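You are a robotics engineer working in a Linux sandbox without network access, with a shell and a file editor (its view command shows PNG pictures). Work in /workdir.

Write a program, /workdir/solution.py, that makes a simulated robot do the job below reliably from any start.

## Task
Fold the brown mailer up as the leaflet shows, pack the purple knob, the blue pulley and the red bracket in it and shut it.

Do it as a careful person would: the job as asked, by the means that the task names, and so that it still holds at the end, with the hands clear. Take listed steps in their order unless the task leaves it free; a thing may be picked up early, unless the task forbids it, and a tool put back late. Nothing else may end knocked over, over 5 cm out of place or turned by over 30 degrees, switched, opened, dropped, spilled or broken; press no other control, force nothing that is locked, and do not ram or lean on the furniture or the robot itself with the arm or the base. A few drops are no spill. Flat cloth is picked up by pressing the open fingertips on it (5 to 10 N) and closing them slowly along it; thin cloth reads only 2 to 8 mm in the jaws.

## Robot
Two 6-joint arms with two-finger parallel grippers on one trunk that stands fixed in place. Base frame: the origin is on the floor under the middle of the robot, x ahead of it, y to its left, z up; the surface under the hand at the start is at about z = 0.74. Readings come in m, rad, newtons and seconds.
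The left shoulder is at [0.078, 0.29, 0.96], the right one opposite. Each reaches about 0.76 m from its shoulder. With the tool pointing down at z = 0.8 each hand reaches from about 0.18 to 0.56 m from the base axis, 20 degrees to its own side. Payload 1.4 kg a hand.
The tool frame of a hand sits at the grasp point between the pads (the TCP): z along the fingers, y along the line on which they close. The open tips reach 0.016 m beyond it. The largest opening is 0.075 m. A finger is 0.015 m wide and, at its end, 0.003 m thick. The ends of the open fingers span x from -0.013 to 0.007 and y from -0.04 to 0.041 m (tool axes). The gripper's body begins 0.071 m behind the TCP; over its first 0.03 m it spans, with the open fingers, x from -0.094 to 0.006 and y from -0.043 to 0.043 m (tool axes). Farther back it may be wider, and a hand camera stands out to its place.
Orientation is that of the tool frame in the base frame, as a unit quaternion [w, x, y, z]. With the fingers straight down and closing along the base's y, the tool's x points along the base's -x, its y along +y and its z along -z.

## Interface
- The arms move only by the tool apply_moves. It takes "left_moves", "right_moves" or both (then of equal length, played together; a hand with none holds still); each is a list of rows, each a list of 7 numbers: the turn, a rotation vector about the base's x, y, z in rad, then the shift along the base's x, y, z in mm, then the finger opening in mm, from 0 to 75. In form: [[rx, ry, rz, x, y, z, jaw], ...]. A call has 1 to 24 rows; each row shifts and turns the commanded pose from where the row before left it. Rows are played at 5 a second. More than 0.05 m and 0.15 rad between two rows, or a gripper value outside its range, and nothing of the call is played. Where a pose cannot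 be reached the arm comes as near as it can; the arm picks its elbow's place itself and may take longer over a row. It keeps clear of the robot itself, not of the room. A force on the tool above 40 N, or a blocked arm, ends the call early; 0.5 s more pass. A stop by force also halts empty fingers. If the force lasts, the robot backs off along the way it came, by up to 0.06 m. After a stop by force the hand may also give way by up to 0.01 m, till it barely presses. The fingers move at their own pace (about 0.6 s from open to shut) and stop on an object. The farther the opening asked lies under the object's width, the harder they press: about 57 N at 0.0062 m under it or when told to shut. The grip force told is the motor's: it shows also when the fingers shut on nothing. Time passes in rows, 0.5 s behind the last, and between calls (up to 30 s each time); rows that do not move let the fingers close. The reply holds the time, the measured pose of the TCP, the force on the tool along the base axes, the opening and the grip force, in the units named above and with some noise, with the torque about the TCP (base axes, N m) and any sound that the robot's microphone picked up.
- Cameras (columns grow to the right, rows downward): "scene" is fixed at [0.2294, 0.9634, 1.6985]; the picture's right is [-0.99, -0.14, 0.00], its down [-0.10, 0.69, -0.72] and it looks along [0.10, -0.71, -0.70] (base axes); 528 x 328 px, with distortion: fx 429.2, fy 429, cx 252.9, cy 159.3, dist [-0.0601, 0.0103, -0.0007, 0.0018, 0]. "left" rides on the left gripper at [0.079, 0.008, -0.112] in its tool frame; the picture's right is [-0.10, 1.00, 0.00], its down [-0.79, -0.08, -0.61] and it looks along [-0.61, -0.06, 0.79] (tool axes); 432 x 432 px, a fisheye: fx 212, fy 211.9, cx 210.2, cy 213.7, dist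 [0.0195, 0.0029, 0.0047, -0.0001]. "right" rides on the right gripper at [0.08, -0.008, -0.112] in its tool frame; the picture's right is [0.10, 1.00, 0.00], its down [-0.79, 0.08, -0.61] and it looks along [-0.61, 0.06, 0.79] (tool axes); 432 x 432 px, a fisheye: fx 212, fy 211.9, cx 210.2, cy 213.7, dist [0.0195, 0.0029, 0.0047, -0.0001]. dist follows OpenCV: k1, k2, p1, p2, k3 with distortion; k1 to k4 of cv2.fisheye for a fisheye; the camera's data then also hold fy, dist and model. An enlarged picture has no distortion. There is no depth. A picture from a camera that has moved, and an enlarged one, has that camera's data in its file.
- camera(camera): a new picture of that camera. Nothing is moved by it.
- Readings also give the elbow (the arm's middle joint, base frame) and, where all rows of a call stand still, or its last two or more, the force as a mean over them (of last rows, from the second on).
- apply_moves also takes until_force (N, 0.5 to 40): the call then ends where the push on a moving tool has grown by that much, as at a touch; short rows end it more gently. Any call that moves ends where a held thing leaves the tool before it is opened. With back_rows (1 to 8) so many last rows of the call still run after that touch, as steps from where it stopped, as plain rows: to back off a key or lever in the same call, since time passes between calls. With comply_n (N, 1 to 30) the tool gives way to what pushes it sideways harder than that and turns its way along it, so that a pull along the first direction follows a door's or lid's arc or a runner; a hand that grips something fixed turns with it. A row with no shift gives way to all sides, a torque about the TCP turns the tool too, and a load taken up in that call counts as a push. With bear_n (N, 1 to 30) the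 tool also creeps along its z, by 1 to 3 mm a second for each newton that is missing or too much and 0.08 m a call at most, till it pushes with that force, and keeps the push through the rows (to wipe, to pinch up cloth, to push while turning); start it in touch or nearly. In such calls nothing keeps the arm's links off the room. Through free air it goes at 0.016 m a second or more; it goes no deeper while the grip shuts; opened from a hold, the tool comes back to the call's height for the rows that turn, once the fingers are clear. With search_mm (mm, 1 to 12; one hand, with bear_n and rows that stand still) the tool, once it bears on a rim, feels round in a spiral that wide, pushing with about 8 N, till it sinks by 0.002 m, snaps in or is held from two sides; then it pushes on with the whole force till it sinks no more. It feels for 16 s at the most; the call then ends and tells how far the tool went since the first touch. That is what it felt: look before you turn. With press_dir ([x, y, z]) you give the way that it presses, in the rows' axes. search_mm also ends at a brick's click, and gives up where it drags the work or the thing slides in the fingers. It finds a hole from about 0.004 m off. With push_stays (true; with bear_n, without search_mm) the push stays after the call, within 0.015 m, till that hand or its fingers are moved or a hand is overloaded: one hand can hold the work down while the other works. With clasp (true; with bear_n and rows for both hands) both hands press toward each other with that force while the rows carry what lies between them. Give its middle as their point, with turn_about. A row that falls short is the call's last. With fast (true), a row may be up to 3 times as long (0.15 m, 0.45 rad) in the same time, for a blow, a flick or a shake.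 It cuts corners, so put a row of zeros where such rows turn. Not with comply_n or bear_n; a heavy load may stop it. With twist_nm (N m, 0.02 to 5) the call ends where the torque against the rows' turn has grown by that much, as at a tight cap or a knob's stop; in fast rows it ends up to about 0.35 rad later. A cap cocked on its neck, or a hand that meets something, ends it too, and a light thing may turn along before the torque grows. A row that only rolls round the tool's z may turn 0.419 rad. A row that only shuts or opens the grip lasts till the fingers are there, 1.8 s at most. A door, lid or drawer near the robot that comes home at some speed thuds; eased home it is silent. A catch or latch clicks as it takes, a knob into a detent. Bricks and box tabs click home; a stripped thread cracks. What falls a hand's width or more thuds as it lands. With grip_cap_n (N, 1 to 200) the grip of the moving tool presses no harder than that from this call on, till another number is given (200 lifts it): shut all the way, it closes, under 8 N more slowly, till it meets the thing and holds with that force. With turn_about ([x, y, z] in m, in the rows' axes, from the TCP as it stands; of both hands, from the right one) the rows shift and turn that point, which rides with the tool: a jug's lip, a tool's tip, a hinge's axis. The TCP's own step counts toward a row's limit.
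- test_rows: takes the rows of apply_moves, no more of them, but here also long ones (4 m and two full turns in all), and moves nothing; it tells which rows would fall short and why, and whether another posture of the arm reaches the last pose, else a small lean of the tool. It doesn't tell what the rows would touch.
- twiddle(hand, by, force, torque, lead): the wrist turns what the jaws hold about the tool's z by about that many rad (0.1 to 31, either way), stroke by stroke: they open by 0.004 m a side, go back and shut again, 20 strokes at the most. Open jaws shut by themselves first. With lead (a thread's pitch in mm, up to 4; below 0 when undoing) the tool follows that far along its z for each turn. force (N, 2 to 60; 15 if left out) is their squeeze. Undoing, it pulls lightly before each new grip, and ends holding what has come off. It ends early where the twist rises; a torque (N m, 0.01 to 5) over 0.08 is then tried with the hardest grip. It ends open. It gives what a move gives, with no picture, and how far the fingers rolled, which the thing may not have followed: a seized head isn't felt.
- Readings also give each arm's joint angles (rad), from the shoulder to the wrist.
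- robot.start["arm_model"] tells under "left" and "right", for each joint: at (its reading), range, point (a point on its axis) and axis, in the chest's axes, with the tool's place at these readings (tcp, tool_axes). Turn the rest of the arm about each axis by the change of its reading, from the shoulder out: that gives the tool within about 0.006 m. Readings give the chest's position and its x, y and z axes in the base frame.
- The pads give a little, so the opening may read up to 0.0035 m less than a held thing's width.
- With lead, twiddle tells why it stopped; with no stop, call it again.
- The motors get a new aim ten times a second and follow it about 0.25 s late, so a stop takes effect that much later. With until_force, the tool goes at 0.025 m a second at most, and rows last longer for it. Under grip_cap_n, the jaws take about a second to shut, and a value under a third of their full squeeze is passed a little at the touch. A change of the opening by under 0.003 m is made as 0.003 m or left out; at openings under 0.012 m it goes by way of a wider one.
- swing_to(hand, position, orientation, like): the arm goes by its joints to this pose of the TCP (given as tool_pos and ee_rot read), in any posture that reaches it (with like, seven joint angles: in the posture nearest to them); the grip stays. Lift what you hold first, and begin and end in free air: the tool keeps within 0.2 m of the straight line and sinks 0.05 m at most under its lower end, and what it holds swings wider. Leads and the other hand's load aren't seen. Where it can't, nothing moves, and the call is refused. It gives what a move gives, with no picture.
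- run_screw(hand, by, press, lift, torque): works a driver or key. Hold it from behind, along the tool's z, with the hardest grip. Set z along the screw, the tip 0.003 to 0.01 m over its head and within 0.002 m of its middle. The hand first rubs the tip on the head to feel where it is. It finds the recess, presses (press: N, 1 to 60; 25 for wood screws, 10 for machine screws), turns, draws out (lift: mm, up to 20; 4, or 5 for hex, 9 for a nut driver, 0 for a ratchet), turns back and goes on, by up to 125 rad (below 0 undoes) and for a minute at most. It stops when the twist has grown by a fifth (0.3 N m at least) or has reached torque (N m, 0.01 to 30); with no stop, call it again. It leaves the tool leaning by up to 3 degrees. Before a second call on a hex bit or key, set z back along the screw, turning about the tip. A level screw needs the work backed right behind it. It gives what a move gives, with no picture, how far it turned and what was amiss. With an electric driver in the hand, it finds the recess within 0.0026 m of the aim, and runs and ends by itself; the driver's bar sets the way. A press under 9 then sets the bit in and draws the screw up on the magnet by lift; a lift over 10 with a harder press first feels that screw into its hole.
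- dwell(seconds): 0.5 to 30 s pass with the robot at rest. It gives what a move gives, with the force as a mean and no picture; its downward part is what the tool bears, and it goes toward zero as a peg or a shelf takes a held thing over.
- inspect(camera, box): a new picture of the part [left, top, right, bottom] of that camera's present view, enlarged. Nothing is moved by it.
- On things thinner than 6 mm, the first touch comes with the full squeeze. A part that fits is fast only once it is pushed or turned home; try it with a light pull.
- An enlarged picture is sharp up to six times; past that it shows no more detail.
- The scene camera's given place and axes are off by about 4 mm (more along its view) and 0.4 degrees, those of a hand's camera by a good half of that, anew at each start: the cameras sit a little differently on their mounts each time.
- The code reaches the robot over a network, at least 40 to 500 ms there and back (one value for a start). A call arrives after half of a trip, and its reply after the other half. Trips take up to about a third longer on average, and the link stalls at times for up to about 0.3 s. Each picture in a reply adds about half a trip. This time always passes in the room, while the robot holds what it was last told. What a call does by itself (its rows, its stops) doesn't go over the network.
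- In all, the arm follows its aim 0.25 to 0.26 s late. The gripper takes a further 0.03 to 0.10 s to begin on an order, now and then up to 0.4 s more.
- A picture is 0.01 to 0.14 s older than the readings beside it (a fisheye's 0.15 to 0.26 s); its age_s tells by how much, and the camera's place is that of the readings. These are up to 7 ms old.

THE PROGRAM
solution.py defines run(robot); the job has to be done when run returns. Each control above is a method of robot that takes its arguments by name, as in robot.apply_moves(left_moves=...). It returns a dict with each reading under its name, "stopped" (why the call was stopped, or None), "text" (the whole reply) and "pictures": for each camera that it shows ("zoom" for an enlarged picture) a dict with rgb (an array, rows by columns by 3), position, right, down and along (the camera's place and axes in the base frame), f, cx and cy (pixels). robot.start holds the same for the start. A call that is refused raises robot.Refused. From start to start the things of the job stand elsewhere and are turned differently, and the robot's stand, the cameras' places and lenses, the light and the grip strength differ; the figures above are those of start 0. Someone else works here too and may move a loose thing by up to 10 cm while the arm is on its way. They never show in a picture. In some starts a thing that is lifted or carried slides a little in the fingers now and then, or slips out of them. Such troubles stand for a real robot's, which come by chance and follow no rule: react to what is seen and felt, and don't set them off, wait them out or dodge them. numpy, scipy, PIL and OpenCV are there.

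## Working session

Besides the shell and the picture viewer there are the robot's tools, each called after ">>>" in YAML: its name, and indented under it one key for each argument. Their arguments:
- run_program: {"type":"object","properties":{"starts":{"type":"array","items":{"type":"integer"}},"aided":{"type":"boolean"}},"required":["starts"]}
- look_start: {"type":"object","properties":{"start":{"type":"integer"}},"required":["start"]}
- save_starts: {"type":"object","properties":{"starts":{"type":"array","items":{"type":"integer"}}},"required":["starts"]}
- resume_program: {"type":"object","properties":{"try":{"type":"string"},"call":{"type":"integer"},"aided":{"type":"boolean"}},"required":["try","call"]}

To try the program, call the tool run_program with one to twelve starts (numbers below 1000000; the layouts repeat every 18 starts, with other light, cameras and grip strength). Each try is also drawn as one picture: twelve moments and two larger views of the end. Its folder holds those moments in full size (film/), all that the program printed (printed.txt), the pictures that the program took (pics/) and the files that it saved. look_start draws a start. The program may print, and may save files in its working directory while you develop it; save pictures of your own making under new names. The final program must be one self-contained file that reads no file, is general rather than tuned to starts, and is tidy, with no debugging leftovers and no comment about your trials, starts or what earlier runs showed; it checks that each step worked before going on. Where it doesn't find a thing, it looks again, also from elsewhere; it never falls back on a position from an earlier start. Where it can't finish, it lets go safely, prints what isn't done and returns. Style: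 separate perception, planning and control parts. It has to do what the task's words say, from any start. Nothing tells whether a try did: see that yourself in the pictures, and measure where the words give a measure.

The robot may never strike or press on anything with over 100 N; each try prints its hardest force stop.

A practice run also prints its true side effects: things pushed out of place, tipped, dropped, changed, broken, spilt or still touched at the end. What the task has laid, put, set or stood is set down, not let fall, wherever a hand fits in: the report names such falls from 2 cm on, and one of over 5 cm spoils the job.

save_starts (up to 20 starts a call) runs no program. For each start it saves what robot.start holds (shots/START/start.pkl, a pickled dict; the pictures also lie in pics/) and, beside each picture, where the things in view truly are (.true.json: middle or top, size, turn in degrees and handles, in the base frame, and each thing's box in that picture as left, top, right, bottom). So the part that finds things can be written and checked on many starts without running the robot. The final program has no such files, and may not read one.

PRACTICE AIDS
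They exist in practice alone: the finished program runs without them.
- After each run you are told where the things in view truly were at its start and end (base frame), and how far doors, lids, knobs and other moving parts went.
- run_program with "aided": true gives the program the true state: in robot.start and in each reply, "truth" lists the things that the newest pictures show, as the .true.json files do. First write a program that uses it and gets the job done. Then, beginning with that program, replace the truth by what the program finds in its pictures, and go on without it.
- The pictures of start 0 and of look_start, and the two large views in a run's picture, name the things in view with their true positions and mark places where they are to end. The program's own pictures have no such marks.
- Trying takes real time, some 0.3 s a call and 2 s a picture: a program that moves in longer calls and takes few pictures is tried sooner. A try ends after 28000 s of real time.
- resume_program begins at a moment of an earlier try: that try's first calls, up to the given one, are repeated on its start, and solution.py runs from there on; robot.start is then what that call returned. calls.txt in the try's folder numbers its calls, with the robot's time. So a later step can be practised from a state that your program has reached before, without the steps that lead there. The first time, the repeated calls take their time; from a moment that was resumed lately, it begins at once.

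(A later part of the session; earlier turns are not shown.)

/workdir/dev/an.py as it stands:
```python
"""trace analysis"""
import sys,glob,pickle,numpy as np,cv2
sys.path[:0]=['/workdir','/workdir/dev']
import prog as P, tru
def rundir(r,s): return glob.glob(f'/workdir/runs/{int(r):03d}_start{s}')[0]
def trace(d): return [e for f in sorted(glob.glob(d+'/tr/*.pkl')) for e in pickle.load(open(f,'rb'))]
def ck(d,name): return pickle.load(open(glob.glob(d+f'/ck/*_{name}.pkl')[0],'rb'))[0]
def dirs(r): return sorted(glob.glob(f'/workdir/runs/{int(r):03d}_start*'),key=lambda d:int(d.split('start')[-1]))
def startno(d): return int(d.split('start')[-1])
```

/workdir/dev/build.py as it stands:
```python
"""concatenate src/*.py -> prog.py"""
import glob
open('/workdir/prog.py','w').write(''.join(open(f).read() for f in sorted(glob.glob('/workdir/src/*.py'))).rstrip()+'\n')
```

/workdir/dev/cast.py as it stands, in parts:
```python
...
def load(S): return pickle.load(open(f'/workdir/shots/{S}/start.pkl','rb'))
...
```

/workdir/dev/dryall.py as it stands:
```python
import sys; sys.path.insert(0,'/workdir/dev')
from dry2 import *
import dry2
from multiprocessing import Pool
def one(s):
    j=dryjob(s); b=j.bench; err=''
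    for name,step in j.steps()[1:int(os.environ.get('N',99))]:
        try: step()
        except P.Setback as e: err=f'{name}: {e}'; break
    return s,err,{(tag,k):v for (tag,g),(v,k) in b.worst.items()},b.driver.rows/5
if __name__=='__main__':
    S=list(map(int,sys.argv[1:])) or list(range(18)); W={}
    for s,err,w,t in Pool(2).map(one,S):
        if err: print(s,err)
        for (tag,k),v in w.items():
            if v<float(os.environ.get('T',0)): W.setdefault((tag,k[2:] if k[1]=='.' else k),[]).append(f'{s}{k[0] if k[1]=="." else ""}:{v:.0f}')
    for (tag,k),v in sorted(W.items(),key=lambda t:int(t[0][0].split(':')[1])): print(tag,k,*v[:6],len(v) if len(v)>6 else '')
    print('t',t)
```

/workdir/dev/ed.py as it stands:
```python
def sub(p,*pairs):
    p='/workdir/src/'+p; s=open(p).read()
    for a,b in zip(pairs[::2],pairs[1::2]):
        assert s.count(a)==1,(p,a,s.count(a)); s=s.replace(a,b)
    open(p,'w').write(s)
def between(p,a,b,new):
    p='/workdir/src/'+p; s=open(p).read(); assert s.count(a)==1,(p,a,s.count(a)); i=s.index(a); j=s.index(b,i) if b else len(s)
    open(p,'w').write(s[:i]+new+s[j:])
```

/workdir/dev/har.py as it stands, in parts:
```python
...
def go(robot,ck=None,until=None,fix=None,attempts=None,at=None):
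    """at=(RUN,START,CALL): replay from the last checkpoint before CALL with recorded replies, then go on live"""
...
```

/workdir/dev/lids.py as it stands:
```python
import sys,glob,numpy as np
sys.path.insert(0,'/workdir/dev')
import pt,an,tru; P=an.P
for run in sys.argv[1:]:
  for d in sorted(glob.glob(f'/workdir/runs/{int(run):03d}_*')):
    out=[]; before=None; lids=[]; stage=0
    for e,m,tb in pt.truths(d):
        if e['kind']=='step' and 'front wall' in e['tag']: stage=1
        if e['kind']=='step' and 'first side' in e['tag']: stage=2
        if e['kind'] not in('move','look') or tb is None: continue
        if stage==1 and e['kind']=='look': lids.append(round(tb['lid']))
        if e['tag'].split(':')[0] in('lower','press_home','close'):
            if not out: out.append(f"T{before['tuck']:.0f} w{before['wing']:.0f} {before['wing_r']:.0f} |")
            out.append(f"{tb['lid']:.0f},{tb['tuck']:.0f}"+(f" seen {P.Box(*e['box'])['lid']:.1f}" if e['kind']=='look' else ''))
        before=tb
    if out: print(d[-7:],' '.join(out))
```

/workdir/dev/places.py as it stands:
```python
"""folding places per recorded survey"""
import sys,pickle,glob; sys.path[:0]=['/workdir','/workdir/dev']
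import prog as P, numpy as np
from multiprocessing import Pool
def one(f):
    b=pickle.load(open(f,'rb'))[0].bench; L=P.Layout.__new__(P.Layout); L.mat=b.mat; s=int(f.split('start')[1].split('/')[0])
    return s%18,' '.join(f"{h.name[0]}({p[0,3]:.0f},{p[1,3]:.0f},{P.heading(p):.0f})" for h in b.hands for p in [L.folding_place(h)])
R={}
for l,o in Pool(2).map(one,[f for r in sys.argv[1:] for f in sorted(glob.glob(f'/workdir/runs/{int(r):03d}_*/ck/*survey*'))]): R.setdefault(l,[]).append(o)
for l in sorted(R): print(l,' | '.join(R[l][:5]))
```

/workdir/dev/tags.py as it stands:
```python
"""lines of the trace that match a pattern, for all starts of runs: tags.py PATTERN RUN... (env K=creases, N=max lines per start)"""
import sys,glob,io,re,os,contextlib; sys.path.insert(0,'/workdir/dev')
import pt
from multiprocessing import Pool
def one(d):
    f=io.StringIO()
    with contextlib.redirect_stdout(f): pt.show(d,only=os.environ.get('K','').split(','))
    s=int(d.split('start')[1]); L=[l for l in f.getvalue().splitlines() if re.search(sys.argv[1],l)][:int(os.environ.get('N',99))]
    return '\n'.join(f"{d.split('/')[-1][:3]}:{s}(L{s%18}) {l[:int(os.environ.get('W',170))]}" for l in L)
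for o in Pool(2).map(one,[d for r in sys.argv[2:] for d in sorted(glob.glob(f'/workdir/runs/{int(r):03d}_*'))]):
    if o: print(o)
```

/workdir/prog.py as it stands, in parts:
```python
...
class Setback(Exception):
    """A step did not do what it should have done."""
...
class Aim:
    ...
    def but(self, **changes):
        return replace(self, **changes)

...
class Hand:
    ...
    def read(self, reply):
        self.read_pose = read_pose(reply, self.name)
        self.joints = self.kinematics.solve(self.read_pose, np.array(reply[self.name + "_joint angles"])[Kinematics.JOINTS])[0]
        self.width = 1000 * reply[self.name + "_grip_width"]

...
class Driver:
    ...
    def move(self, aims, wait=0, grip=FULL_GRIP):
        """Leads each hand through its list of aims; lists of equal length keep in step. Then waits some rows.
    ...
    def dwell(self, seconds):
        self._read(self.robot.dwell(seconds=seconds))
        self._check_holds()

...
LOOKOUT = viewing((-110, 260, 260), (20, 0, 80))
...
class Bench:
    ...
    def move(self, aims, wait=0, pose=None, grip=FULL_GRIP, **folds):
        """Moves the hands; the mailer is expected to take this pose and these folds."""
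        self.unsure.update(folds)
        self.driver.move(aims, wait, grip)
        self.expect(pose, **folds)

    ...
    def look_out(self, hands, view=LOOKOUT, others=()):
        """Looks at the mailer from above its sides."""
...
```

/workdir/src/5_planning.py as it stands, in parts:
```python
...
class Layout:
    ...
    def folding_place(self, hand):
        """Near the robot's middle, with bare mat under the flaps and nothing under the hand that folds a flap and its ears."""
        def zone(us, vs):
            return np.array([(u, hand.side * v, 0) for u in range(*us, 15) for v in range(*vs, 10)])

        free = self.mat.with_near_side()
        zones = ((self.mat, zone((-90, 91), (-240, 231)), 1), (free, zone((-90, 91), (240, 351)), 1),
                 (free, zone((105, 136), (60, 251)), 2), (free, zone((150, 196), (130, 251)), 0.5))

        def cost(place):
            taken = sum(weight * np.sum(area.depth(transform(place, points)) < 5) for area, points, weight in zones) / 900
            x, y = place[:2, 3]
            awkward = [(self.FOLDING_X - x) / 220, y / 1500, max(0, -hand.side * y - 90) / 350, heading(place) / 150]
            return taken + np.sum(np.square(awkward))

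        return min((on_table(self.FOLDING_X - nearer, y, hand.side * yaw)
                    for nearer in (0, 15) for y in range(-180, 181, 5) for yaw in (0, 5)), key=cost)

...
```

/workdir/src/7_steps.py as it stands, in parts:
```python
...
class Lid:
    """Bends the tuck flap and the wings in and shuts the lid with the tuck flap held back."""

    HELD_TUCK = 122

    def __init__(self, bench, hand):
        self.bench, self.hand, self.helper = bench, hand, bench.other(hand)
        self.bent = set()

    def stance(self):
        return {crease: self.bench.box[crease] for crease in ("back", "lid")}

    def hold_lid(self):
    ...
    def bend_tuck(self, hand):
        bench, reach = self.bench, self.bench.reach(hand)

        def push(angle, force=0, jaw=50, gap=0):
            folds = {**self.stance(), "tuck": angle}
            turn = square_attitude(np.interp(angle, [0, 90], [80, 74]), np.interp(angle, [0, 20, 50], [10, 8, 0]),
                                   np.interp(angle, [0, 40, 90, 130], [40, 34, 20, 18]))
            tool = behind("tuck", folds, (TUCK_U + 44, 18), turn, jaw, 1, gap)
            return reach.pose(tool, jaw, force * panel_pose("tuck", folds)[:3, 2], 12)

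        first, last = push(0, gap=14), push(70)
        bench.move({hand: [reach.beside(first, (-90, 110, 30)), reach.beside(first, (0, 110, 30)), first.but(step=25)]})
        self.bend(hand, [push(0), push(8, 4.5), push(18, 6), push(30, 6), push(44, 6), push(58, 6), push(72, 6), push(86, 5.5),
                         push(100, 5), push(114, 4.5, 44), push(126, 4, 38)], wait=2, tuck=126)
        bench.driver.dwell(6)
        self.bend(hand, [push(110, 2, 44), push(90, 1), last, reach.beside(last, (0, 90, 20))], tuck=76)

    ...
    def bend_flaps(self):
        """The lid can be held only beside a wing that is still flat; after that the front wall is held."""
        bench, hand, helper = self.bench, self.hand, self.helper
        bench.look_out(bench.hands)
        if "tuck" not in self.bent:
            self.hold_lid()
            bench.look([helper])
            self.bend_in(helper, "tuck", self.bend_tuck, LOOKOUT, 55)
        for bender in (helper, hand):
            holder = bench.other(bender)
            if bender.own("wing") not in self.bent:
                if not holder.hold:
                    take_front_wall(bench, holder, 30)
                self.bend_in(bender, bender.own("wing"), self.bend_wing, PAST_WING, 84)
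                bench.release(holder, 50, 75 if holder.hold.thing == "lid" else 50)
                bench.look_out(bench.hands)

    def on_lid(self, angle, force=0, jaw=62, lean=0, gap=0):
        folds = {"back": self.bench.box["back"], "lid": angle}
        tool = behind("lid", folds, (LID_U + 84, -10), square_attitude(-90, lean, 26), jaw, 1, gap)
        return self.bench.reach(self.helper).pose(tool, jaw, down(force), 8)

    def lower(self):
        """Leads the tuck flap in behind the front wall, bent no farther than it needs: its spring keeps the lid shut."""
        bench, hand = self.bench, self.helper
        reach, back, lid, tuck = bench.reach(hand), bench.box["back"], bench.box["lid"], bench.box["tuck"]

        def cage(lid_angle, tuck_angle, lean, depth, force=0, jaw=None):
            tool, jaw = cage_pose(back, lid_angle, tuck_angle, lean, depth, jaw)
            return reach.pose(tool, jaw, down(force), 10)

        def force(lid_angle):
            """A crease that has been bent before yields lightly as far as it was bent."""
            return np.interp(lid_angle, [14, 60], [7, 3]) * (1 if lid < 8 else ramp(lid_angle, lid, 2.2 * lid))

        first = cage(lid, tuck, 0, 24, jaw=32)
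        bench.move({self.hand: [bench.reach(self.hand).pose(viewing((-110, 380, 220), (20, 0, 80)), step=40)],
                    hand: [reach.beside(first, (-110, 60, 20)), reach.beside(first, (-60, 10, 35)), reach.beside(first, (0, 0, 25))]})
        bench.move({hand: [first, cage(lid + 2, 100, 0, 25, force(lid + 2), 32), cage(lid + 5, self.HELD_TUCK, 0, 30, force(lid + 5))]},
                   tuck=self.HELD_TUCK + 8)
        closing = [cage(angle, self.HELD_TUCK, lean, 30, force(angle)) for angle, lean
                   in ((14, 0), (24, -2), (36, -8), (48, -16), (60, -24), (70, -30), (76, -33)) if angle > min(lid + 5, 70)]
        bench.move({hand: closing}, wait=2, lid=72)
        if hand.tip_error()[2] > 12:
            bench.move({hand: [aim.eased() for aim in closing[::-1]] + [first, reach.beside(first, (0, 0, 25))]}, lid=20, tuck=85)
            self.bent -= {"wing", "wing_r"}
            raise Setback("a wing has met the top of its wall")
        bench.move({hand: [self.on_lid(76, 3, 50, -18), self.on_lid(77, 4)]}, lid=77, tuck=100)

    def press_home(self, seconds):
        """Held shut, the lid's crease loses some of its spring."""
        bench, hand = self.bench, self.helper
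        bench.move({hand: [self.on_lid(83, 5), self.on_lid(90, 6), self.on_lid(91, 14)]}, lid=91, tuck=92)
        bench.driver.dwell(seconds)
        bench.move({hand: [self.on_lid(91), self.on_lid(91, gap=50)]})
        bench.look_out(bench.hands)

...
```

```bash
cd /workdir && python3 - <<'EOF'
import sys; sys.path.insert(0,'dev')
from ed import *
sub('7_steps.py','''        bench.move({hand: [first, cage(lid + 2, 100, 0, 25, force(lid + 2), 32), cage(lid + 5, self.HELD_TUCK, 0, 30, force(lid + 5))]},
                   tuck=self.HELD_TUCK + 8)
        closing = [cage(angle, self.HELD_TUCK, lean, 30, force(angle)) for angle, lean
                   in ((14, 0), (24, -2), (36, -8), (48, -16), (60, -24), (70, -30), (76, -33)) if angle > min(lid + 5, 70)]
        bench.move({hand: closing}, wait=2, lid=72)
''','''        closing = [cage(angle, held, lean, 30, force(angle)) for angle, held, lean in self.CLOSING if angle > min(lid + 3, 70)]
        bench.move({hand: [first, cage(lid + 2, 100, 0, 25, force(lid + 2), 32)] + closing}, wait=1, lid=72, tuck=115)
''','''    HELD_TUCK = 122
''','''    # The lid's angle, the tuck flap's angle and the tool's lean.
    CLOSING = ((5, 104, 0), (14, 107, 0), (24, 110, -2), (36, 116, -8), (48, 121, -16), (60, 122, -24), (69, 122, -30), (76, 112, -33))
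''','''wait=2, tuck=126)
        bench.driver.dwell(6)
''','''wait=4, tuck=126)
''','''(0, 90, 20))], tuck=76)''','''(0, 90, 20))], tuck=67)''','''self.bend_tuck, LOOKOUT, 55)''','''self.bend_tuck, LOOKOUT, 48)''')
s=open('src/7_steps.py').read()
i=s.index('    def press_home(self, seconds):')
s=s[:i]+'''    def press_home(self):
        """Held shut, the lid's crease loses some of its spring."""
        bench, hand = self.bench, self.helper
        bench.move({hand: [self.on_lid(83, 5), self.on_lid(90, 6), self.on_lid(91, 14)]}, lid=91, tuck=92)
        bench.driver.dwell(15)
        bench.move({hand: [self.on_lid(91), self.on_lid(91, gap=50)]})
        bench.look_out(bench.hands)
        if bench.box["lid"] < 86:
            raise Setback("the lid does not stay shut")

    def close(self):
        lid = self.bench.box["lid"]
        if lid < 70:
            self.bend_flaps()
            self.lower()
        else:
            self.bench.move({self.helper: [self.on_lid(lid, gap=50).but(step=30), self.on_lid(lid)]})
        self.press_home()
'''
open('src/7_steps.py','w').write(s)
EOF
python3 dev/build.py; grep -n "HELD_TUCK" -r src dev/*.py | grep -v prog_; cat > dev/exp_lid.py <<'EOF'
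import har; from har import P
def patch():
    "the recorded first bend had a dwell"
    m=P.Lid.bend
    def bend(self,hand,aims,**o):
        if o.get('tuck')==126: o['wait']=2; m(self,hand,aims,**o); self.bench.driver.dwell(6)
        else:
            if o.get('tuck')==67: o['tuck']=76
            m(self,hand,aims,**o)
    P.Lid.bend=bend
EOF
cat > solution.py <<'EOF'
import sys
sys.path.insert(0,'/workdir/dev')
import har,exp_lid
exp_lid.patch()
def run(robot): har.go(robot,at=(76,281749,468))
EOF
```

```text
(no output)
```

>>> resume_program:
  try: "076_start281749"
  call: 468
  aided: true

```text
start 281749: the program ran to its end; ended at 743 s after 15 calls; force stops 0; side effects: none; picture: runs/080_start281749/film.png
truly, at the start (base frame, m): brown mailer middle [0.369, -0.002, 0.741], turned -97.0 degrees; purple knob middle [0.638, 0.151, 0.75], turned -125.0 degrees; brown mailer inside top [0.373, -0.003, 0.743], turned -97.0 degrees; blue pulley middle [0.572, -0.274, 0.75], turned 41.0 degrees; red bracket middle [0.464, -0.272, 0.75], turned 70.0 degrees; brown mailer right inner wall middle [0.346, -0.192, 0.741], turned to 0.0 degrees (shut 90.0, open 0.0); brown mailer front wall middle [0.28, 0.009, 0.741], turned to 0.0 degrees (shut 90.0, open 0.0); brown mailer left front ear middle [0.296, 0.13, 0.741], turned to -0.0 degrees (shut 90.0, open 0.0); brown mailer right wall top middle [0.35, -0.161, 0.741], turned to 0.0 degrees (shut 90.0, open 0.0); brown mailer right outer wall middle [0.353, -0.129, 0.741], turned to 0.0 degrees (shut 90.0, open 0.0); brown mailer right front ear middle [0.266, -0.113, 0.741], turned to -0.0 degrees (shut 90.0, open 0.0); brown mailer left outer wall middle [0.385, 0.124,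 0.741], turned to 0.0 degrees (shut 90.0, open 0.0); brown mailer left wall top middle [0.389, 0.157, 0.741], turned to 0.0 degrees (shut 90.0, open 0.0); brown mailer right back ear middle [0.443, -0.134, 0.741], turned to 0.0 degrees (shut 90.0, open 0.0); crank middle [0.456, -0.36, 0.766], turned 90.0 degrees; brown mailer left inner wall middle [0.393, 0.188, 0.741], turned to 0.0 degrees (shut 90.0, open 0.0)
truly, at the end (base frame, m): brown mailer right wall top middle [0.36, -0.137, 0.8], turned to 80.7 degrees (shut 90.0, open 0.0); brown mailer left wall top middle [0.376, 0.053, 0.8], turned to 82.5 degrees (shut 90.0, open 0.0); brown mailer right lid wing middle [0.361, -0.128, 0.776], turned to 90.9 degrees (shut 90.0, open 0.0); brown mailer right outer wall middle [0.36, -0.14, 0.771], turned to 89.6 degrees (shut 90.0, open 0.0); brown mailer right inner wall middle [0.36, -0.133, 0.772], turned to 98.5 degrees (shut 90.0, open 0.0); brown mailer left lid wing middle [0.375, 0.044, 0.776], turned to 92.5 degrees (shut 90.0, open 0.0); brown mailer left outer wall middle [0.376, 0.056, 0.771], turned to 89.6 degrees (shut 90.0, open 0.0); brown mailer left inner wall middle [0.375, 0.049, 0.772], turned to 96.7 degrees (shut 90.0, open 0.0); brown mailer lid middle [0.369, -0.042, 0.797], turned to 91.5 degrees (shut 90.0, open 0.0); brown mailer front wall middle [0.306, -0.037, 0.77], turned to 89.4 degrees (shut 90.0, open 0.0); brown mailer tuck flap middle [0.309, -0.037, 0.769], turned to 88.0 degrees (shut 90.0, open 0.0); brown mailer back wall middle [0.429, -0.047, 0.771], turned to 90.7 degrees (shut 90.0, open 0.0); crank middle [0.456, -0.362, 0.766], turned 90.0 degrees; spool pinion middle [0.525, -0.348, 0.774], turned -89.0 degrees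; spacer tube middle [0.457, -0.452, 0.763], turned -90.0 degrees; bearing plate middle [0.37, -0.47, 0.744], turned -90.0 degrees
truly, parts that move: brown mailer right inner wall turns from 90 (shut) to 0 (open) degrees: 0 at the start, 0 to 98.5 on the way, 98.5 at the end; brown mailer front wall turns from 90 (shut) to 0 (open) degrees: 0 at the start, 0 to 90.1 on the way, 89.4 at the end; brown mailer left front ear turns from 90 (shut) to 0 (open) degrees: -0 at the start, -0 to -0 on the way, -0 at the end; brown mailer right wall top turns from 90 (shut) to 0 (open) degrees: 0 at the start, 0 to 80.7 on the way, 80.7 at the end; brown mailer right outer wall turns from 90 (shut) to 0 (open) degrees: 0 at the start, 0 to 89.6 on the way, 89.6 at the end; brown mailer right front ear turns from 90 (shut) to 0 (open) degrees: -0 at the start, -0 to -0 on the way, -0 at the end; brown mailer left outer wall turns from 90 (shut) to 0 (open) degrees: 0 at the start, 0 to 89.6 on the way, 89.6 at the end; brown mailer left wall top turns from 90 (shut) to 0 (open) degrees: 0 at the start, 0 to 82.5 on the way, 82.5 at the end
t 742.1 calls 483 cpu 6
```

```bash
cd /workdir; python3 dev/lids.py 80;  python3 dev/pt.py 80 281749 469 492 lid,tuck 2>&1 | cut -c1-130 | tail -16
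```

```text
t281749 T77 w93 91 | -0,77 78,114 77,100 91,88 92,88 92,88 92,88 seen 88.8
472 718s lower:2286 T(372,-42,-5) d[1,4,0,0,0,0] F90 B91 L78/72 T114 w92 wR91 o90 oR90 t82 tR81 i97 iR98 fe90 be90 beR90 |R e-1,0,
474 720s lower:2291 T(369,-42,-5) d[-2,4,0,0,0,1] T100 |R e7,-3,-5 r2 w61.7
476 722s press_home:2296 T(369,-42,-5) d[-2,4,0,0,0,0] L91 T88/92 |R e8,-4,-4 r3 w61.4
479 740s press_home:2298 T(368,-42,-5) d[-3,4,0,0,0,0] |R e1,-2,-2 r0 w61.6
481 742s press_home:2299 T(368,-42,-5) d[-3,4,0,0,0,0] |L e0,2,-3 r0 w0.0 |R e0,-3,-5 r0 w61.6
483 742s LOOK press_home:2299 T(368,-42,-5) d[-2,4,0,0,0,0] feR0/90 fit 467 0.89
   # 483 STEP shutting the lid True
483 742s shutting the lid T(368,-42,-5) d[-2,4,0,0,0,0]
```

```bash
cd /workdir && python3 dev/pt.py 76 438927 124 178 back,lid,wing_r 2>&1 | cut -c1-170 | tail -32; python3 dev/pt.py 76 548295 130 138 back,lid,wing_r 2>&1 | cut -c1-170
```

```text
125 196s bring_to_place:1666 T(256,253,19) d[10,-12,0,0,0,2] B52 wR23/20 |R e5,-4,-4 r2 w2.0
127 199s bring_to_place:1667 T(252,251,19) d[6,-12,1,0,0,2] L4 |L e0,0,2 r0 w0.0 |R e3,-4,-4 r1 w2.0
131 207s bring_to_place:1671 T(370,47,-2) d[-9,-9,4,0,-2,3] B44/50 |L e0,0,-2 r1 w0.0 |R e-7,-1,-4 r2 w2.0
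132 207s LOOK bring_to_place:1673 T(370,47,-2) d[10,-6,1,0,-1,0] wR22/12 fit 129 0.92
134 210s bring_to_place:1671 T(394,49,-5) d[14,-5,7,0,-4,0] |L e0,0,-2 r1 w0.0 |R e-4,1,1 r1 w2.0
135 210s LOOK bring_to_place:1673 T(394,49,-5) d[11,-6,0,0,-1,0] wR22/13 fit 121 0.91
137 214s crease_back:1686 T(394,49,-5) d[11,-6,4,0,-4,0] F4/0 |L e-5,4,-2 r1 w0.0 |R e-5,1,0 r2 w2.0
139 217s crease_back:1687 T(394,49,-5) d[11,-6,4,0,-4,0] B86/94 wR5 beR-3 |R e4,0,-3 r1 w2.0
141 221s crease_back:1688 T(384,52,-10) d[0,-4,1,0,0,-6] F1 L7/1 wR-1/4 |L e0,-1,-1 r0 w0.0 |R e-7,-5,-11 r3 w2.0
143 223s crease_back:1692 T(376,53,-4) d[-7,-4,0,0,0,1] B132 L0 |L e-2,-2,2 r0 w0.0 |R e-6,0,-5 r1 w2.0
145 227s crease_back:1700 T(376,53,-4) d[-7,-4,0,0,0,1] B134 L-2/1 |L e-11,2,-3 r2 w0.0 |R e-7,0,-7 r2 w2.0
147 229s crease_back:1702 T(369,57,-2) d[-15,0,0,0,0,3] |L e-12,5,-8 r3 w0.0 |R e-8,1,-5 r2 w2.0
149 232s crease_back:1702 T(369,57,-2) d[-15,0,0,0,0,3] B138 L0 be-6/0 beR-6/0 |L e-12,5,-7 r3 w0.0 |R e-6,1,-3 r2 w2.0
151 234s crease_back:1702 T(368,57,-2) d[-15,0,0,0,0,3] B142 be-11/0 beR-11/0 |L e-12,5,-6 r3 w0.0 |R e-3,0,0 r3 w2.0
153 236s crease_back:1702 T(369,57,-2) d[-15,0,0,0,0,3] B144 wR-6/0 be-18/0 beR-18/0 |L e-14,6,-7 r3 w0.0 |R e-1,0,4 r6 w2.0
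155 238s crease_back:1705 T(370,57,-1) d[-14,0,0,0,0,4] wR-20/0 be-22/0 beR-22/0 |R e0,0,1 r0 w2.0
158 251s crease_back:1707 T(369,57,-0) d[-15,0,0,0,0,5] B140/136 L-4 wR2 be-15/-24 beR-15/-24 |L e1,2,1 r0 w0.0 |R e-7,0,-7 r2 w2.0
160 254s crease_back:1710 T(391,55,-6) d[7,-1,7,2,-2,-1] F4/0 B87/90 L0/-3 beR-10/-24 |L e-1,0,-2 r1 w0.0 |R e-1,-3,-5 r1 w2.0
162 256s crease_back:1712 T(391,55,-6) d[7,-1,7,2,-2,-1] |L e-1,0,-2 r1 w0.0 |R e-1,-3,-5 r1 w2.0
163 256s LOOK crease_back:1712 T(391,55,-6) d[11,3,7,2,-2,0] be-15/-23 fit 94 0.76
   # 163 STEP folding the back wall True
163 256s folding the back wall T(391,55,-6) d[11,3,7,2,-2,0]
165 261s fold_front:1722 T(411,41,-36) d[35,17,10,-2,1,-13] F1 B72 wR-5/0 |L e-1,0,-3 r1 w46.0 |R e3,-1,-6 r1 w2.0
166 261s LOOK fold_front:1726 T(411,41,-36) d[15,-2,1,0,-2,0] be-15/-22 fit 138 0.99
168 265s fork_front:1756 T(411,41,-36) d[15,-2,1,0,-2,0] |L e-1,-2,-3 r3 w46.0 |R e3,-1,-6 r1 w2.0
169 265s LOOK fork_front:1757 T(411,41,-36) d[12,-2,3,0,-1,1] be-15/-22 fit 131 0.96
171 268s fork_front:1760 T(411,41,-36) d[12,-2,3,0,-1,1] |L e1,0,0 r0 w46.0 |R e3,-1,-6 r1 w2.0
173 271s fork_front:1761 T(418,38,-37) d[12,-1,10,-1,4,-1] F7/14 B91/84 |L e0,-1,8 r1 w2.5 |R e4,-1,-6 r1 w2.0
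175 276s fold_front:1736 T(394,48,-6) d[15,-6,0,0,0,-1] F88 B82 wR3/-1 |L e5,0,2 r2 w2.5 |R e4,-4,-5 r2 w2.0
177 279s fold_front:1738 T(394,48,-6) d[15,-5,0,0,0,-1] B85 wR-10/0 |L e5,2,2 r2 w3.0 |R e4,-4,-5 r2 w2.7
133 194s bring_to_place:1671 T(375,49,-2) d[-4,-11,5,-1,-2,3] B46/50 L5 wR22 |L e0,0,-2 r0 w0.0 |R e-6,1,-2 r2 w2.0
134 194s LOOK bring_to_place:1673 T(375,49,-2) d[13,-7,1,0,-1,1] fit 108 0.92
136 196s bring_to_place:1671 T(400,55,-4) d[20,-3,9,0,-4,1] |L e0,0,-2 r0 w0.0 |R e-1,3,4 r1 w2.0
137 196s LOOK bring_to_place:1673 T(400,55,-4) d[14,-6,0,0,-1,1] fit 122 0.93
```

```bash
cd /workdir && python3 - <<'EOF'
import sys; sys.path.insert(0,'dev')
from ed import *
sub('5_planning.py','zone((105, 136), (60, 251))','zone((105, 136), (-90, 251))')
EOF
python3 dev/build.py && python3 dev/places.py 76 66 67 68 73 | cut -c1-200; sed -i 's/R\[l\]\[:5\]/R[l][:8]/' dev/places.py; python3 dev/places.py 76 66 67 68 73 | grep ^15; python3 dev/tags.py "SETBACK|stop " 76 2>&1 | cut -c1-200 | tail -30
```

```text
0 l(395,0,-0) r(395,80,-0) | l(395,0,-0) r(395,65,-0) | l(395,0,-0) r(395,65,-0)
1 l(395,-100,-0) r(395,0,-0)
2 l(395,-120,-0) r(395,-10,-0) | l(395,-145,-0) r(395,-35,-0)
3 l(395,-25,-0) r(395,40,-0) | l(395,-60,-0) r(395,25,-0) | l(395,-45,-0) r(395,25,-0) | l(395,-60,-0) r(395,25,-0)
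4 l(395,-45,-0) r(395,20,-0) | l(395,-85,-0) r(395,20,-5) | l(395,-65,-0) r(395,5,-0)
5 l(395,-140,-0) r(395,-30,-0) | l(395,-140,-0) r(395,-30,-0) | l(395,-145,-0) r(395,-35,-0) | l(395,-135,5) r(395,-30,-0) | l(395,-125,-0) r(395,-15,-0)
6 l(395,-20,-0) r(395,65,-0) | l(395,0,-0) r(395,65,-0)
7 l(395,-100,-0) r(395,0,-0) | l(395,-100,-0) r(395,0,-0) | l(395,-85,-0) r(395,0,-0)
8 l(395,-85,-0) r(395,20,-0) | l(395,-80,-0) r(395,30,-5) | l(395,-80,-0) r(395,20,-0)
9 l(395,-30,-0) r(395,80,-5) | l(395,0,-0) r(395,80,-0) | l(395,0,-0) r(395,65,-0)
10 l(395,15,-0) r(395,125,-0) | l(395,15,-0) r(395,125,-0)
11 l(395,-85,-0) r(395,0,-0) | l(395,-85,-0) r(395,0,-0) | l(395,-85,-0) r(395,0,-0)
12 l(395,-45,-0) r(395,5,-0) | l(395,-60,-0) r(395,20,-0) | l(395,-70,-0) r(395,40,-0)
13 l(395,-100,-0) r(395,-5,-5) | l(395,-105,-0) r(395,-5,-5) | l(395,-100,-0) r(395,-15,-5) | l(395,-95,-0) r(395,-5,-5)
14 l(395,0,-0) r(395,65,-0) | l(395,0,-0) r(395,80,-0)
15 l(380,125,-0) r(380,135,-0) | l(380,125,-0) r(380,100,-5) | l(380,135,5) r(380,110,-5) | l(380,115,5) r(380,100,-5) | l(380,135,5) r(380,110,-5)
16 l(395,0,-0) r(395,75,-5) | l(395,0,-0) r(395,85,-5) | l(395,0,-0) r(395,70,-5) | l(395,-5,-0) r(395,75,-5) | l(395,0,-0) r(395,75,-5)
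17 l(395,-125,5) r(395,-35,-0) | l(395,-105,-0) r(395,0,-0) | l(395,-115,5) r(395,-10,-0)
15 l(380,125,-0) r(380,135,-0) | l(380,125,-0) r(380,100,-5) | l(380,135,5) r(380,110,-5) | l(380,115,5) r(380,100,-5) | l(380,135,5) r(380,110,-5) | l(380,135,5) r(380,110,-5) | l(380,135,5) r(380,110,-5)
076:281749(L13)    # 223 apply_moves stop None heard click, click 
076:281749(L13)    # 290 apply_moves stop None heard click, click 
076:334011(L3)    # 229 apply_moves stop None heard click, click 
076:334011(L3)    # 296 apply_moves stop None heard click, click 
076:352130(L14)    # 231 apply_moves stop None heard click, click 
076:352130(L14)    # 298 apply_moves stop None heard click, click 
076:357327(L9)    # 196 apply_moves stop stopped in row 5 (left hand): the held thing left the tool; the commanded pose is now the measured one heard None 
076:357327(L9)    # 208 apply_moves stop None heard click, click 
076:357327(L9)    # 277 apply_moves stop None heard click, click 
076:438927(L15)    # 246 apply_moves stop None heard click, click 
076:438927(L15)    # 313 apply_moves stop None heard click, click 
076:461440(L10)    # 99 test_rows stop None heard None left hand would fall short: row 2 (row 2: the arm would meet the robot's body; short by 0.012 m and 0.052 rad; no clear posture rea
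076:461440(L10)    # 263 apply_moves stop None heard click, click 
076:461440(L10)    # 330 apply_moves stop None heard click, click 
076:495030(L12)    # 92 test_rows stop None heard None right hand would fall short: row 2, 3 (row 2: the arm can't take that pose from this posture; short by 0.01 m and 0.105 rad; anothe
076:495030(L12)    # 93 test_rows stop None heard None right hand would fall short: row 2, 3 (row 2: the arm can't take that pose from this posture; short by 0.009 m and 0.087 rad; anoth
076:495030(L12)    # 94 test_rows stop None heard None right hand would fall short: row 2, 3 (row 2: the arm can't take that pose from this posture; short by 0.009 m and 0.087 rad; anoth
076:495030(L12)    # 95 test_rows stop None heard None right hand would fall short: row 2, 3 (row 2: the arm can't take that pose from this posture; short by 0.009 m and 0.087 rad; anoth
076:495030(L12)    # 96 test_rows stop None heard None right hand would fall short: row 2, 3 (row 2: the arm can't take that pose from this posture; short by 0.009 m and 0.087 rad; anoth
076:495030(L12)    # 96 SETBACK Setback('an arm would meet the robot or the other arm')
076:495030(L12)    # 234 apply_moves stop None heard click, click 
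076:495030(L12)    # 301 apply_moves stop None heard click, click 
076:518722(L16)    # 224 apply_moves stop None heard click, click 
076:518722(L16)    # 291 apply_moves stop None heard click, click 
076:548295(L15)    # 250 apply_moves stop None heard click, click 
076:548295(L15)    # 317 apply_moves stop None heard click, click 
076:64049(L5)    # 224 apply_moves stop None heard click, click 
076:64049(L5)    # 291 apply_moves stop None heard click, click 
076:889613(L17)    # 203 apply_moves stop None heard click, click 
076:889613(L17)    # 270 apply_moves stop None heard click, click 
```

```bash
cd /workdir && sed -i 's/"SETBACK"/"SETBACK"/' dev/tags.py; python3 dev/pt.py 76 495030 84 112 back 2>&1 | cut -c1-330 | grep -v "# 9[3-5]" | tail -16; sed -n 1,142p src/4_control.py; sed -n 205,250p src/4_control.py; ALL=1 python3 dev/l15.py "[(380,135,0),(380,110,-5),(394,105,-5),(366,120,-5)]"
```

```text
84 111s bring_to_place:1659 T(357,-8,37) d[5,12,0,0,0,0] wR35 |L e-1,7,-3 r1 w0.0 |R e-2,1,-2 r1 w2.1
86 117s bring_to_place:1664 T(356,-9,36) d[4,11,0,0,0,0] B88 L4 wR14/10 |R e4,-1,-5 r3 w2.1
89 129s bring_to_place:1666 T(356,-10,36) d[4,11,0,0,0,0] B50 L7 wR25/20 |R e-2,-2,-8 r9 w2.1
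91 132s bring_to_place:1667 T(358,5,33) d[14,22,3,1,-1,-4] L3 wR22 |L e0,0,0 r0 w0.0 |R e-1,0,-5 r6 w2.1
   # 92 test_rows stop None heard None right hand would fall short: row 2, 3 (row 2: the arm can't take that pose from this posture; short by 0.01 m and 0.105 rad; another posture of the arm reaches the last pose)
   # 96 test_rows stop None heard None right hand would fall short: row 2, 3 (row 2: the arm can't take that pose from this posture; short by 0.009 m and 0.087 rad; another posture of the arm reaches the last pose)
96 132s bring_to_place:1671 T(358,5,32) d[14,22,3,1,-1,-4] |L e0,0,0 r0 w0.0 |R e-1,0,-5 r6 w2.1
   # 96 SETBACK Setback('an arm would meet the robot or the other arm')
98 135s withdraw:1469 T(358,5,32) d[14,22,3,1,-1,-4] |L e0,0,1 r1 w30.4
100 138s withdraw:1469 T(356,5,32) d[13,23,0,0,0,-5] B45/50 L1/5 wR24/20 |R e-2,-1,-3 r10 w30.0
102 142s come_forward:1477 T(356,5,32) d[13,23,0,0,0,-5] |R e-1,0,-1 r0 w30.0
104 146s take_stock:1486 T(356,5,32) d[13,23,0,0,0,-5] |L e-1,2,-1 r0 w30.4 |R e0,-1,-2 r1 w30.0
106 146s LOOK take_stock:1486 T(356,5,32) d[3,12,0,0,0,0] fit 287 0.97
108 154s pinch_raised_wing:1652 T(355,7,31) d[3,14,1,0,0,-1] |R e-1,1,-5 r1 w2.1
110 159s bring_to_place:1659 T(355,7,31) d[3,14,0,0,0,-1] L-2 |L e-2,6,-2 r1 w0.0 |R e-1,1,-5 r1 w2.1
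112 162s bring_to_place:1664 T(355,6,31) d[2,13,0,0,0,-1] B89 L2/6 wR13/10 |R e3,1,-4 r3 w2.1
# ======================================================================================
# Control
# ======================================================================================

NO_PUSH = (0.0, 0.0, 0.0)
ROWS_PER_CALL = 24
FULL_GRIP = 200

# What a hand grips, the opening that it read and, for a part, the tool's height while it stands on the table.
Hold = namedtuple("Hold", "thing width height")
# The joints at an aim, the way in which they last turned and how far beyond them they are sent.
Order = namedtuple("Order", "joints travel lead jaw")


def down(force):
    return np.array([0.0, 0.0, -force])


@dataclass(frozen=True)
class Aim:
    """A true pose of the tool, its opening, the force that its tip exerts and the mm per row on the way there."""
    pose: np.ndarray
    jaw: float = 0.0
    push: np.ndarray = field(default_factory=lambda: np.zeros(3))
    step: float = 30.0

    def but(self, **changes):
        return replace(self, **changes)

    def eased(self):
        return replace(self, push=np.zeros(3))

    def backed_off(self, distance, step=25):
        return Aim(self.pose @ shift(z=-distance), self.jaw, step=step)

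    def rows_to(self, goal):
        needs = (np.linalg.norm(goal.pose[:3, 3] - self.pose[:3, 3]) / goal.step,
                 np.linalg.norm(turn_between(self.pose, goal.pose)) / 0.11,
                 np.linalg.norm(goal.push - self.push) / 6, abs(goal.jaw - self.jaw) / 25)
        return max(1, int(np.ceil(max(needs))))

    def towards(self, goal, share):
        return Aim(blend(self.pose, goal.pose, share), self.jaw + share * (goal.jaw - self.jaw),
                   self.push + share * (goal.push - self.push), goal.step)


def read_pose(reply, name):
    w, *axis = reply[name + "_ee_rot"]
    turn = unit(axis) * 2 * np.arctan2(np.linalg.norm(axis), w)
    return make_pose(rotation(turn), 1000 * np.array(reply[name + "_tool_pos"]))


class Hand:
    """One arm's readings and aims. Its joints are springs with friction, so the order lies beyond the aim."""

    STIFFNESS = np.array([80, 80, 80, 10, 10, 10.0])
    FRICTION_LAG = np.radians([0.35, 0.8, 0.8, 0.6, 0.45, 0.45])
    LONGEST_LEAD = 115.0  # beyond this the robot takes the arm to be blocked

    def __init__(self, name, start):
        self.name = name
        self.side = 1 if name == "left" else -1
        self.kinematics = Kinematics(start["arm_model"][name], 1000 * np.array(start["chest position"]))
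        self.arm = Arm(self.kinematics, inverse(read_pose(start, name)) @ given_pose(start["pictures"][name]))
        self.gains = grey_gains(start["pictures"][name])
        self.hold = None
        self.astray = False
        self.read(start)
        self.rest_here(self.width)

    def own(self, panel):
        """The name of this hand's panel of a pair."""
        return panel if self.side > 0 else panel + "_r"

    def own_folds(self, **angles):
        return {self.own(crease): angle for crease, angle in angles.items()}

    def read(self, reply):
        self.read_pose = read_pose(reply, self.name)
        self.joints = self.kinematics.solve(self.read_pose, np.array(reply[self.name + "_joint angles"])[Kinematics.JOINTS])[0]
        self.width = 1000 * reply[self.name + "_grip_width"]

    def rest_here(self, jaw):
        self.commanded = self.read_pose
        self.aim = Aim(self.tool(), min(jaw, 75.0))
        self.order = Order(self.joints, np.zeros(6), np.zeros(6), self.aim.jaw)

    def tool(self):
        return self.arm.tool(self.joints)

    def tip_error(self):
        return transform(self.tool(), [0, 0, TIP]) - transform(self.aim.pose, [0, 0, TIP])

    def is_caught(self):
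        """Whether something keeps the fingertips well away from their aim."""
        return np.linalg.norm(self.tip_error()) > 16

    def learn(self, camera_pose):
        misses = self.arm.learn(self.joints, camera_pose)
        self.aim = self.aim.but(pose=self.arm.tool(self.order.joints))
        return misses

    def orders(self, path):
        joints = settled = self.order.joints
        travel, orders = self.order.travel, []
        for aim in path:
            joints, miss, _ = self.arm.solve(aim.pose, joints)
            if miss > (3 if aim.step < 30 else 30):
                raise Setback(f"the {self.name} arm cannot reach its aim")
            turning = np.abs(joints - settled) > np.radians(0.12)
            travel = np.where(turning, np.sign(joints - settled), 0.8 * travel)
            settled = np.where(turning, joints, settled)
            jacobian = self.kinematics.tip_jacobian(joints)
            spring = aim.push @ jacobian / 1000 / self.STIFFNESS
            spring *= min(1, self.LONGEST_LEAD / max(np.linalg.norm(jacobian @ spring), 1))
            orders.append(Order(joints, travel, self.FRICTION_LAG * travel + spring, aim.jaw))
        return orders

    def command(self, order):
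        return self.kinematics.forward(np.clip(order.joints + order.lead, *self.kinematics.limits.T))

    def rows(self, orders, clipped=True):
        """The rows that give these orders, and the commanded pose at which they end."""
        rows, now = [], self.commanded
        for order in orders:
            pose = self.command(order)
            turn, step = turn_between(now, pose), pose[:3, 3] - now[:3, 3]
            share = 1 / max(1, np.linalg.norm(turn) / 0.148, np.linalg.norm(step) / 49.5) if clipped else 1
            now = make_pose(rotation(share * turn) @ now[:3, :3], now[:3, 3] + share * step)
            rows.append([float(number) for number in (*(share * turn), *(share * step), np.clip(order.jaw, 0, 75))])
        return rows, now


class Driver:
    """Plays aims on the robot and takes its pictures."""

    def __init__(self, robot):
        self.robot = robot
        self.hands = (Hand("left", robot.start), Hand("right", robot.start))
        self.grip = FULL_GRIP
        self.clicks = 0

                 for hand, goals in aims.items()}
        length = max(map(len, paths.values())) + wait
        return {hand: path + path[-1:] * (length - len(path)) for hand, path in paths.items()}

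    def _play(self, orders, start, end, grip):
        """Plays some of the orders. Where their leads would seem to meet the robot, the pushes are eased."""
        for _ in range(5):
            plans = {hand: hand.rows(sequence[start:end]) for hand, sequence in orders.items()}
            moves = {hand.name + "_moves": rows for hand, (rows, _) in plans.items()}
            shortfall = re.search(r"fall short: rows? (\d+)", self.robot.test_rows(**moves)["text"])
            if not shortfall:
                break
            first = start + max(int(shortfall.group(1)) - 2, 0)
            for sequence in orders.values():
                sequence[first:] = [order._replace(lead=0.75 * order.lead) for order in sequence[first:]]
        else:
            raise Setback("an arm would meet the robot or the other arm")
        reply = self.robot.apply_moves(**moves, **({} if grip == self.grip else {"grip_cap_n": grip}))
        self.grip = grip
        for hand, (_, pose) in plans.items():
            hand.commanded = pose
        self._read(reply)
        return reply

    def _read(self, reply):
        for hand in self.hands:
            hand.read(reply)
        self.clicks += str(reply.get("heard", "")).count("click")

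    def _after_stop(self, stop, restarts):
        """Card that springs away from closing jaws stops a call too; only then does the move go on."""
        for hand in self.hands:
            hand.commanded, hand.astray = hand.read_pose, True
        if "left the tool" not in stop or restarts >= 4:
            for hand in self.hands:
                hand.rest_here(hand.aim.jaw)
            raise Setback(stop)

    def _check_holds(self):
        for hand in self.hands:
            if hand.hold and hand.width < hand.hold.width / 2:
                hand.hold = None
                raise Setback(f"the {hand.name} hand lost its hold")


(380, 135, 0) pin@pry_wingr=-3 plate@bring_to_placec=8 plate@crease_backc=8 plate@fold_frontc=8 plate@hold_mailerc=8 crank@fold_earr=9 l.plat@crease_back:1688=-5 r.plat@crease_back:1702=1 r.plat@fold_ear:1816=4
(380, 110, -5) pin@pry_wingr=-3 crank@fold_earr=9 l.plat@crease_back:1688=3 r.plat@fold_ear:1816=4
(394, 105, -5) pin@pry_wingr=-3 crank@bring_to_placec=11 plate@bring_to_placec=8 crank@crease_backc=11 plate@crease_backc=8 plate@fold_frontc=8 plate@hold_mailerc=8 crank@fold_earr=9 r.plat@crease_back:1702=6 r.plat@crease_back:1705=6 r.plat@fold_ear:1816=4
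(366, 120, -5) pin@pry_wingr=-3 crank@fold_earr=9 l.plat@crease_back:1686=6 l.plat@crease_back:1687=6 l.plat@crease_back:1688=-8 r.plat@crease_back:1702=0 r.plat@crease_back:1705=1 r.plat@fold_ear:1816=4
```

```bash
cd /workdir && sed -n '/^class Kinematics/,$p' src/2_models.py; python3 - <<'EOF'
import sys,glob,pickle; sys.path[:0]=['/workdir','/workdir/dev']
import prog as P, numpy as np
np.set_printoptions(precision=1,suppress=True,linewidth=150)
d='/workdir/runs/076_start495030/'
job=pickle.load(open(glob.glob(d+'ck/*make_room*')[0],'rb'))[0]; h=job.bench.hands[1]
print(np.degrees(h.kinematics.limits.T))
for n in (84,86,89,91):
    _,kw,r=pickle.load(open(d+f'rec/{n:04d}.pkl','rb')); print(n,np.degrees(r['right_joint angles']))
_,kw,r=pickle.load(open(d+f'rec/0096.pkl','rb')); print(np.array(kw['right_moves'])[:5]*[57,57,57,1,1,1,1])
EOF
sed -n 100,123p src/5_planning.py
```

```text
class Kinematics:
    """The six working joints of one arm, as its readings give them."""

    JOINTS = [0, 1, 3, 4, 5, 6]
    STRAIGHTEST_ELBOW = np.radians(26)

    def __init__(self, model, chest):
        self.reference = np.array(model["at"])[self.JOINTS]
        self.limits = np.array(model["range"])[self.JOINTS]
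        self.limits[2, 0] = self.STRAIGHTEST_ELBOW
        self.points = 1000 * np.array(model["point"])[self.JOINTS] + chest
        self.axes = unit(np.array(model["axis"])[self.JOINTS])
        self.tool = make_pose(nearest_rotation(np.array(model["tool_axes"]).T), 1000 * np.array(model["tcp"]) + chest)

    def chain(self, joints):
        """The tool's pose, a point on each joint's axis and the axes."""
        turn, place = np.eye(3), np.zeros(3)
        points, axes = np.empty((6, 3)), np.empty((6, 3))
        for i, angle in enumerate(joints - self.reference):
            points[i], axes[i] = turn @ self.points[i] + place, turn @ self.axes[i]
            turn = turn @ rotation(self.axes[i] * angle)
            place = points[i] - turn @ self.points[i]
        return make_pose(turn, place) @ self.tool, points, axes

    def forward(self, joints):
        return self.chain(joints)[0]

    def tip_jacobian(self, joints):
        tool, points, axes = self.chain(joints)
        return np.cross(axes, transform(tool, [0, 0, TIP]) - points).T

    def solve(self, goal, joints, limits=None):
        """The joints nearest to a pose, and by how many mm and degrees they miss it.

        At a joint's limit the fingertip keeps its place and the turn gives way.
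        """
        low, high = (self.limits if limits is None else limits).T
        joints = np.clip(joints, low, high)
        weights = np.array([1, 1, 1, 25, 25, 25.0])
        for _ in range(40):
            tool, points, axes = self.chain(joints)
            tip = transform(tool, [0, 0, TIP])
            jacobian = np.hstack([np.cross(axes, tip - points), axes]).T * weights[:, None]
            error = np.r_[transform(goal, [0, 0, TIP]) - tip, turn_between(tool, goal)] * weights
            free = np.ones(6, bool)
            for _ in range(5):
                step, columns = np.zeros(6), jacobian[:, free]
                step[free] = np.linalg.solve(columns.T @ columns + 2 * np.eye(free.sum()), columns.T @ error)
                blocked = ((joints <= low) & (step < 0)) | ((joints >= high) & (step > 0))
                if not blocked.any():
                    break
                free[np.argmax(np.abs(step) * blocked)] = False
            size = np.abs(step).max()
            if size < 2e-5:
                break
            joints = np.clip(joints + step * min(1, 0.25 / size), low, high)
        return joints, np.linalg.norm(error[:3]), np.degrees(np.linalg.norm(error[3:]) / 25)


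class Arm:
    """Maps joint readings to where the tool and its camera truly are.

    The errors are joint offsets, a small motion of the shoulder and one of the camera on its
    mount; they are fitted to sightings of the camera's true pose. The wrist sags under gravity.
    """

    ERROR_SPREAD = np.array([0.3, 0.3, 0.4, 4, 4, 4, 20, 20, 20, 0.6, 0.6, 1.5, 2, 2, 4, 0.3, 0.3, 0.4])
    SAG_PER_NM = np.radians([0, 0.05, 0.05, 0.6, 1.4, 0])
    LINK_MASSES = np.array([1.4, 1.0, 0.45, 0.4, 0.75])
    LIMIT_MARGIN = np.radians([3, 3, 7, 3, 3, 3])
    OFFSET_DOUBT = np.radians([0, 0, 0, 2, 2, 2])

    def __init__(self, kinematics, given_mount):
        self.kinematics = kinematics
        self.given_mount = given_mount
        self.sightings = []
        self._set_errors(np.zeros(18))

    def _set_errors(self, errors):
        shoulder = shift(*self.kinematics.points[0])
        self.errors = errors
        self.base = shoulder @ small_motion(errors[6:12]) @ inverse(shoulder)
        self.mount = self.given_mount @ small_motion(errors[12:])

    def _sag(self, joints):
        tool, points, axes = self.kinematics.chain(joints)
        centres = np.vstack([(points[1:4] + points[2:5]) / 2, points[4], transform(tool, [-40, 0, -110])])
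        levers = centres[None] - points[:, None]
        torques = (levers[..., 0] * axes[:, None, 1] - levers[..., 1] * axes[:, None, 0]) * self.LINK_MASSES * 9.81e-3
        return self.SAG_PER_NM * np.triu(torques, -1).sum(1)

    def _offsets(self, joints):
        return np.radians(self.errors[:6]) + self._sag(joints)

    def tool(self, joints):
        return self.base @ self.kinematics.forward(joints + self._offsets(joints))

    def camera(self, joints):
        return self.tool(joints) @ self.mount

    def solve(self, goal, joints):
        """The readings at which the tool truly has this pose, and the miss in mm and degrees.

        A joint's range binds its reading and its true angle alike.
        """
        for _ in range(2):
            offsets = self._offsets(joints)
            limits = self.kinematics.limits + np.c_[np.maximum(offsets, self.OFFSET_DOUBT) + self.LIMIT_MARGIN,
                                                    np.minimum(offsets, -self.OFFSET_DOUBT) - self.LIMIT_MARGIN]
            true_joints, miss, lean = self.kinematics.solve(inverse(self.base) @ goal, joints + offsets, limits)
            joints = true_joints - offsets
        return joints, miss, lean

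    def learn(self, joints, camera_pose):
        """Adds a sighting and fits the errors anew; returns each sighting's remaining miss in mm."""
        self.sightings.append((joints + self._sag(joints), camera_pose))
        return self._fit()

    def forget_worst(self):
        del self.sightings[self._fit().argmax()]
        return self._fit()

    def _fit(self):
        def residuals(errors):
            self._set_errors(errors)
            misses = []
            for sagged, seen in self.sightings:
                tool, true = self.base @ self.kinematics.forward(sagged + np.radians(errors[:6])), seen @ inverse(self.mount)
                misses.append(np.r_[true[:3, 3] - tool[:3, 3], np.degrees(turn_between(tool, true)) / 0.2])
            return np.r_[np.ravel(misses), errors / self.ERROR_SPREAD]

        best = least_squares(residuals, self.errors, x_scale=self.ERROR_SPREAD, loss="soft_l1", f_scale=2)
        self._set_errors(best.x)
        return np.linalg.norm(best.fun[:-18].reshape(-1, 6), axis=1)


[[-148.  -88.   26.  -88.    2. -118.]
 [ 173.  118.  175.   88.  178.  118.]]
84 [16.4 83.7  0.  35.8 29.9 32.6 17.6]
86 [  13.3   54.8    0.    61.6   76.2   32.2 -103.7]
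89 [ 11.9  83.    0.   22.7  78.1  10.  -59.5]
91 [ 11.8  83.8   0.   21.9  78.3   7.5 -58.9]
[[ -0.2   0.3  -1.2   2.7 -11.    6.7   0. ]
 [  1.5  -0.3  -5.9  -1.5 -10.9  -2.8   0. ]
 [  1.5   0.2  -3.1  -0.1 -10.4  -1.6   0. ]
 [ -0.1   0.   -4.9  -0.4  -9.8  -0.5   0. ]
 [ -0.    0.   -4.9  -3.6  -8.1  -0.3   0. ]]

    def pinch(self, frame):
        return self.aim(frame, 0, 35, self.first_twist(frame))

    def raising(self, room, frames, back, wing=None, lid=0):
        """The aims for this angle of the back wall in each frame, with one twist that the arm can keep in all."""
        wing = np.interp(back, [20, 45, 60, 75, 98], [35, 30, 25, 18, 10]) if wing is None else wing
        wanted = np.interp(back, [20, 45, 55, 75, 98], [-14, -5, 10, 18, 22])
        best, best_merit = None, -np.inf
        for twist in sorted(range(-35, 51, 5), key=lambda option: abs(option - wanted)):
            if 10 - 0.4 * abs(twist - wanted) > best_merit:
                aims = [self.aim(frame, back, wing, twist, lid) for frame in frames]
                merit = min(room.margin(self.hand, aims), 10) - 0.4 * abs(twist - wanted)
                if merit > best_merit:
                    best, best_merit = aims, merit
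        return best

    def first_twist(self, frame):
        """The wrist cannot point the fingers back at the robot."""
        return -14 + np.clip(self.hand.side * heading(frame) + 5, -20, 0)

    def refit(self, frame, back, wing):
        """Takes over where the pads truly sit, given the folds that the hand was sent to make."""
        true = transform(Reach(self.hand, frame).local(self.hand.tool()), self.PAD)
```

```bash
cd /workdir
T=-1 python3 dev/dryall.py 2>&1 | tail -18; cat > solution.py <<'EOF'
import sys
sys.path.insert(0,'/workdir/dev')
import har
def run(robot): har.go(robot)
EOF
python3 -c "
import random
random.seed(81)
print([18*random.randrange(100,55000)+l for l in (15,15,12,13,0,1,4,6,7,8,11,2)])"
```

```text
pry_wing:1625 lean 15r:-4 
pry_wing:1636 lean 12r:-5 15r:-10 
pry_wing:1641 lean 12r:-6 15r:-13 
pry_wing:1644 lean 12r:-6 15r:-10 
pry_wing:1644 gear 15r:-14 
pick:2078 plat 16r:-5 
grip:2096 plat 15l:-12 16r:-5 
grip:2097 gear 2r:-9 13r:-4 
grip:2097 plat 15l:-9 
grip:2101 gear 2r:-9 
grip:2101 plat 15l:-6 
set_down:2110 gear 2r:-5 13r:-3 
set_down:2114 gear 2r:-9 13r:-1 
put_aside:2138 plat 3r:-3 15l:-8 
put_in:2160 gear 2r:-2 13r:-3 
t 665.0
[598641, 536523, 400620, 660019, 628812, 455041, 566752, 986244, 22273, 189854, 177401, 533036]
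```

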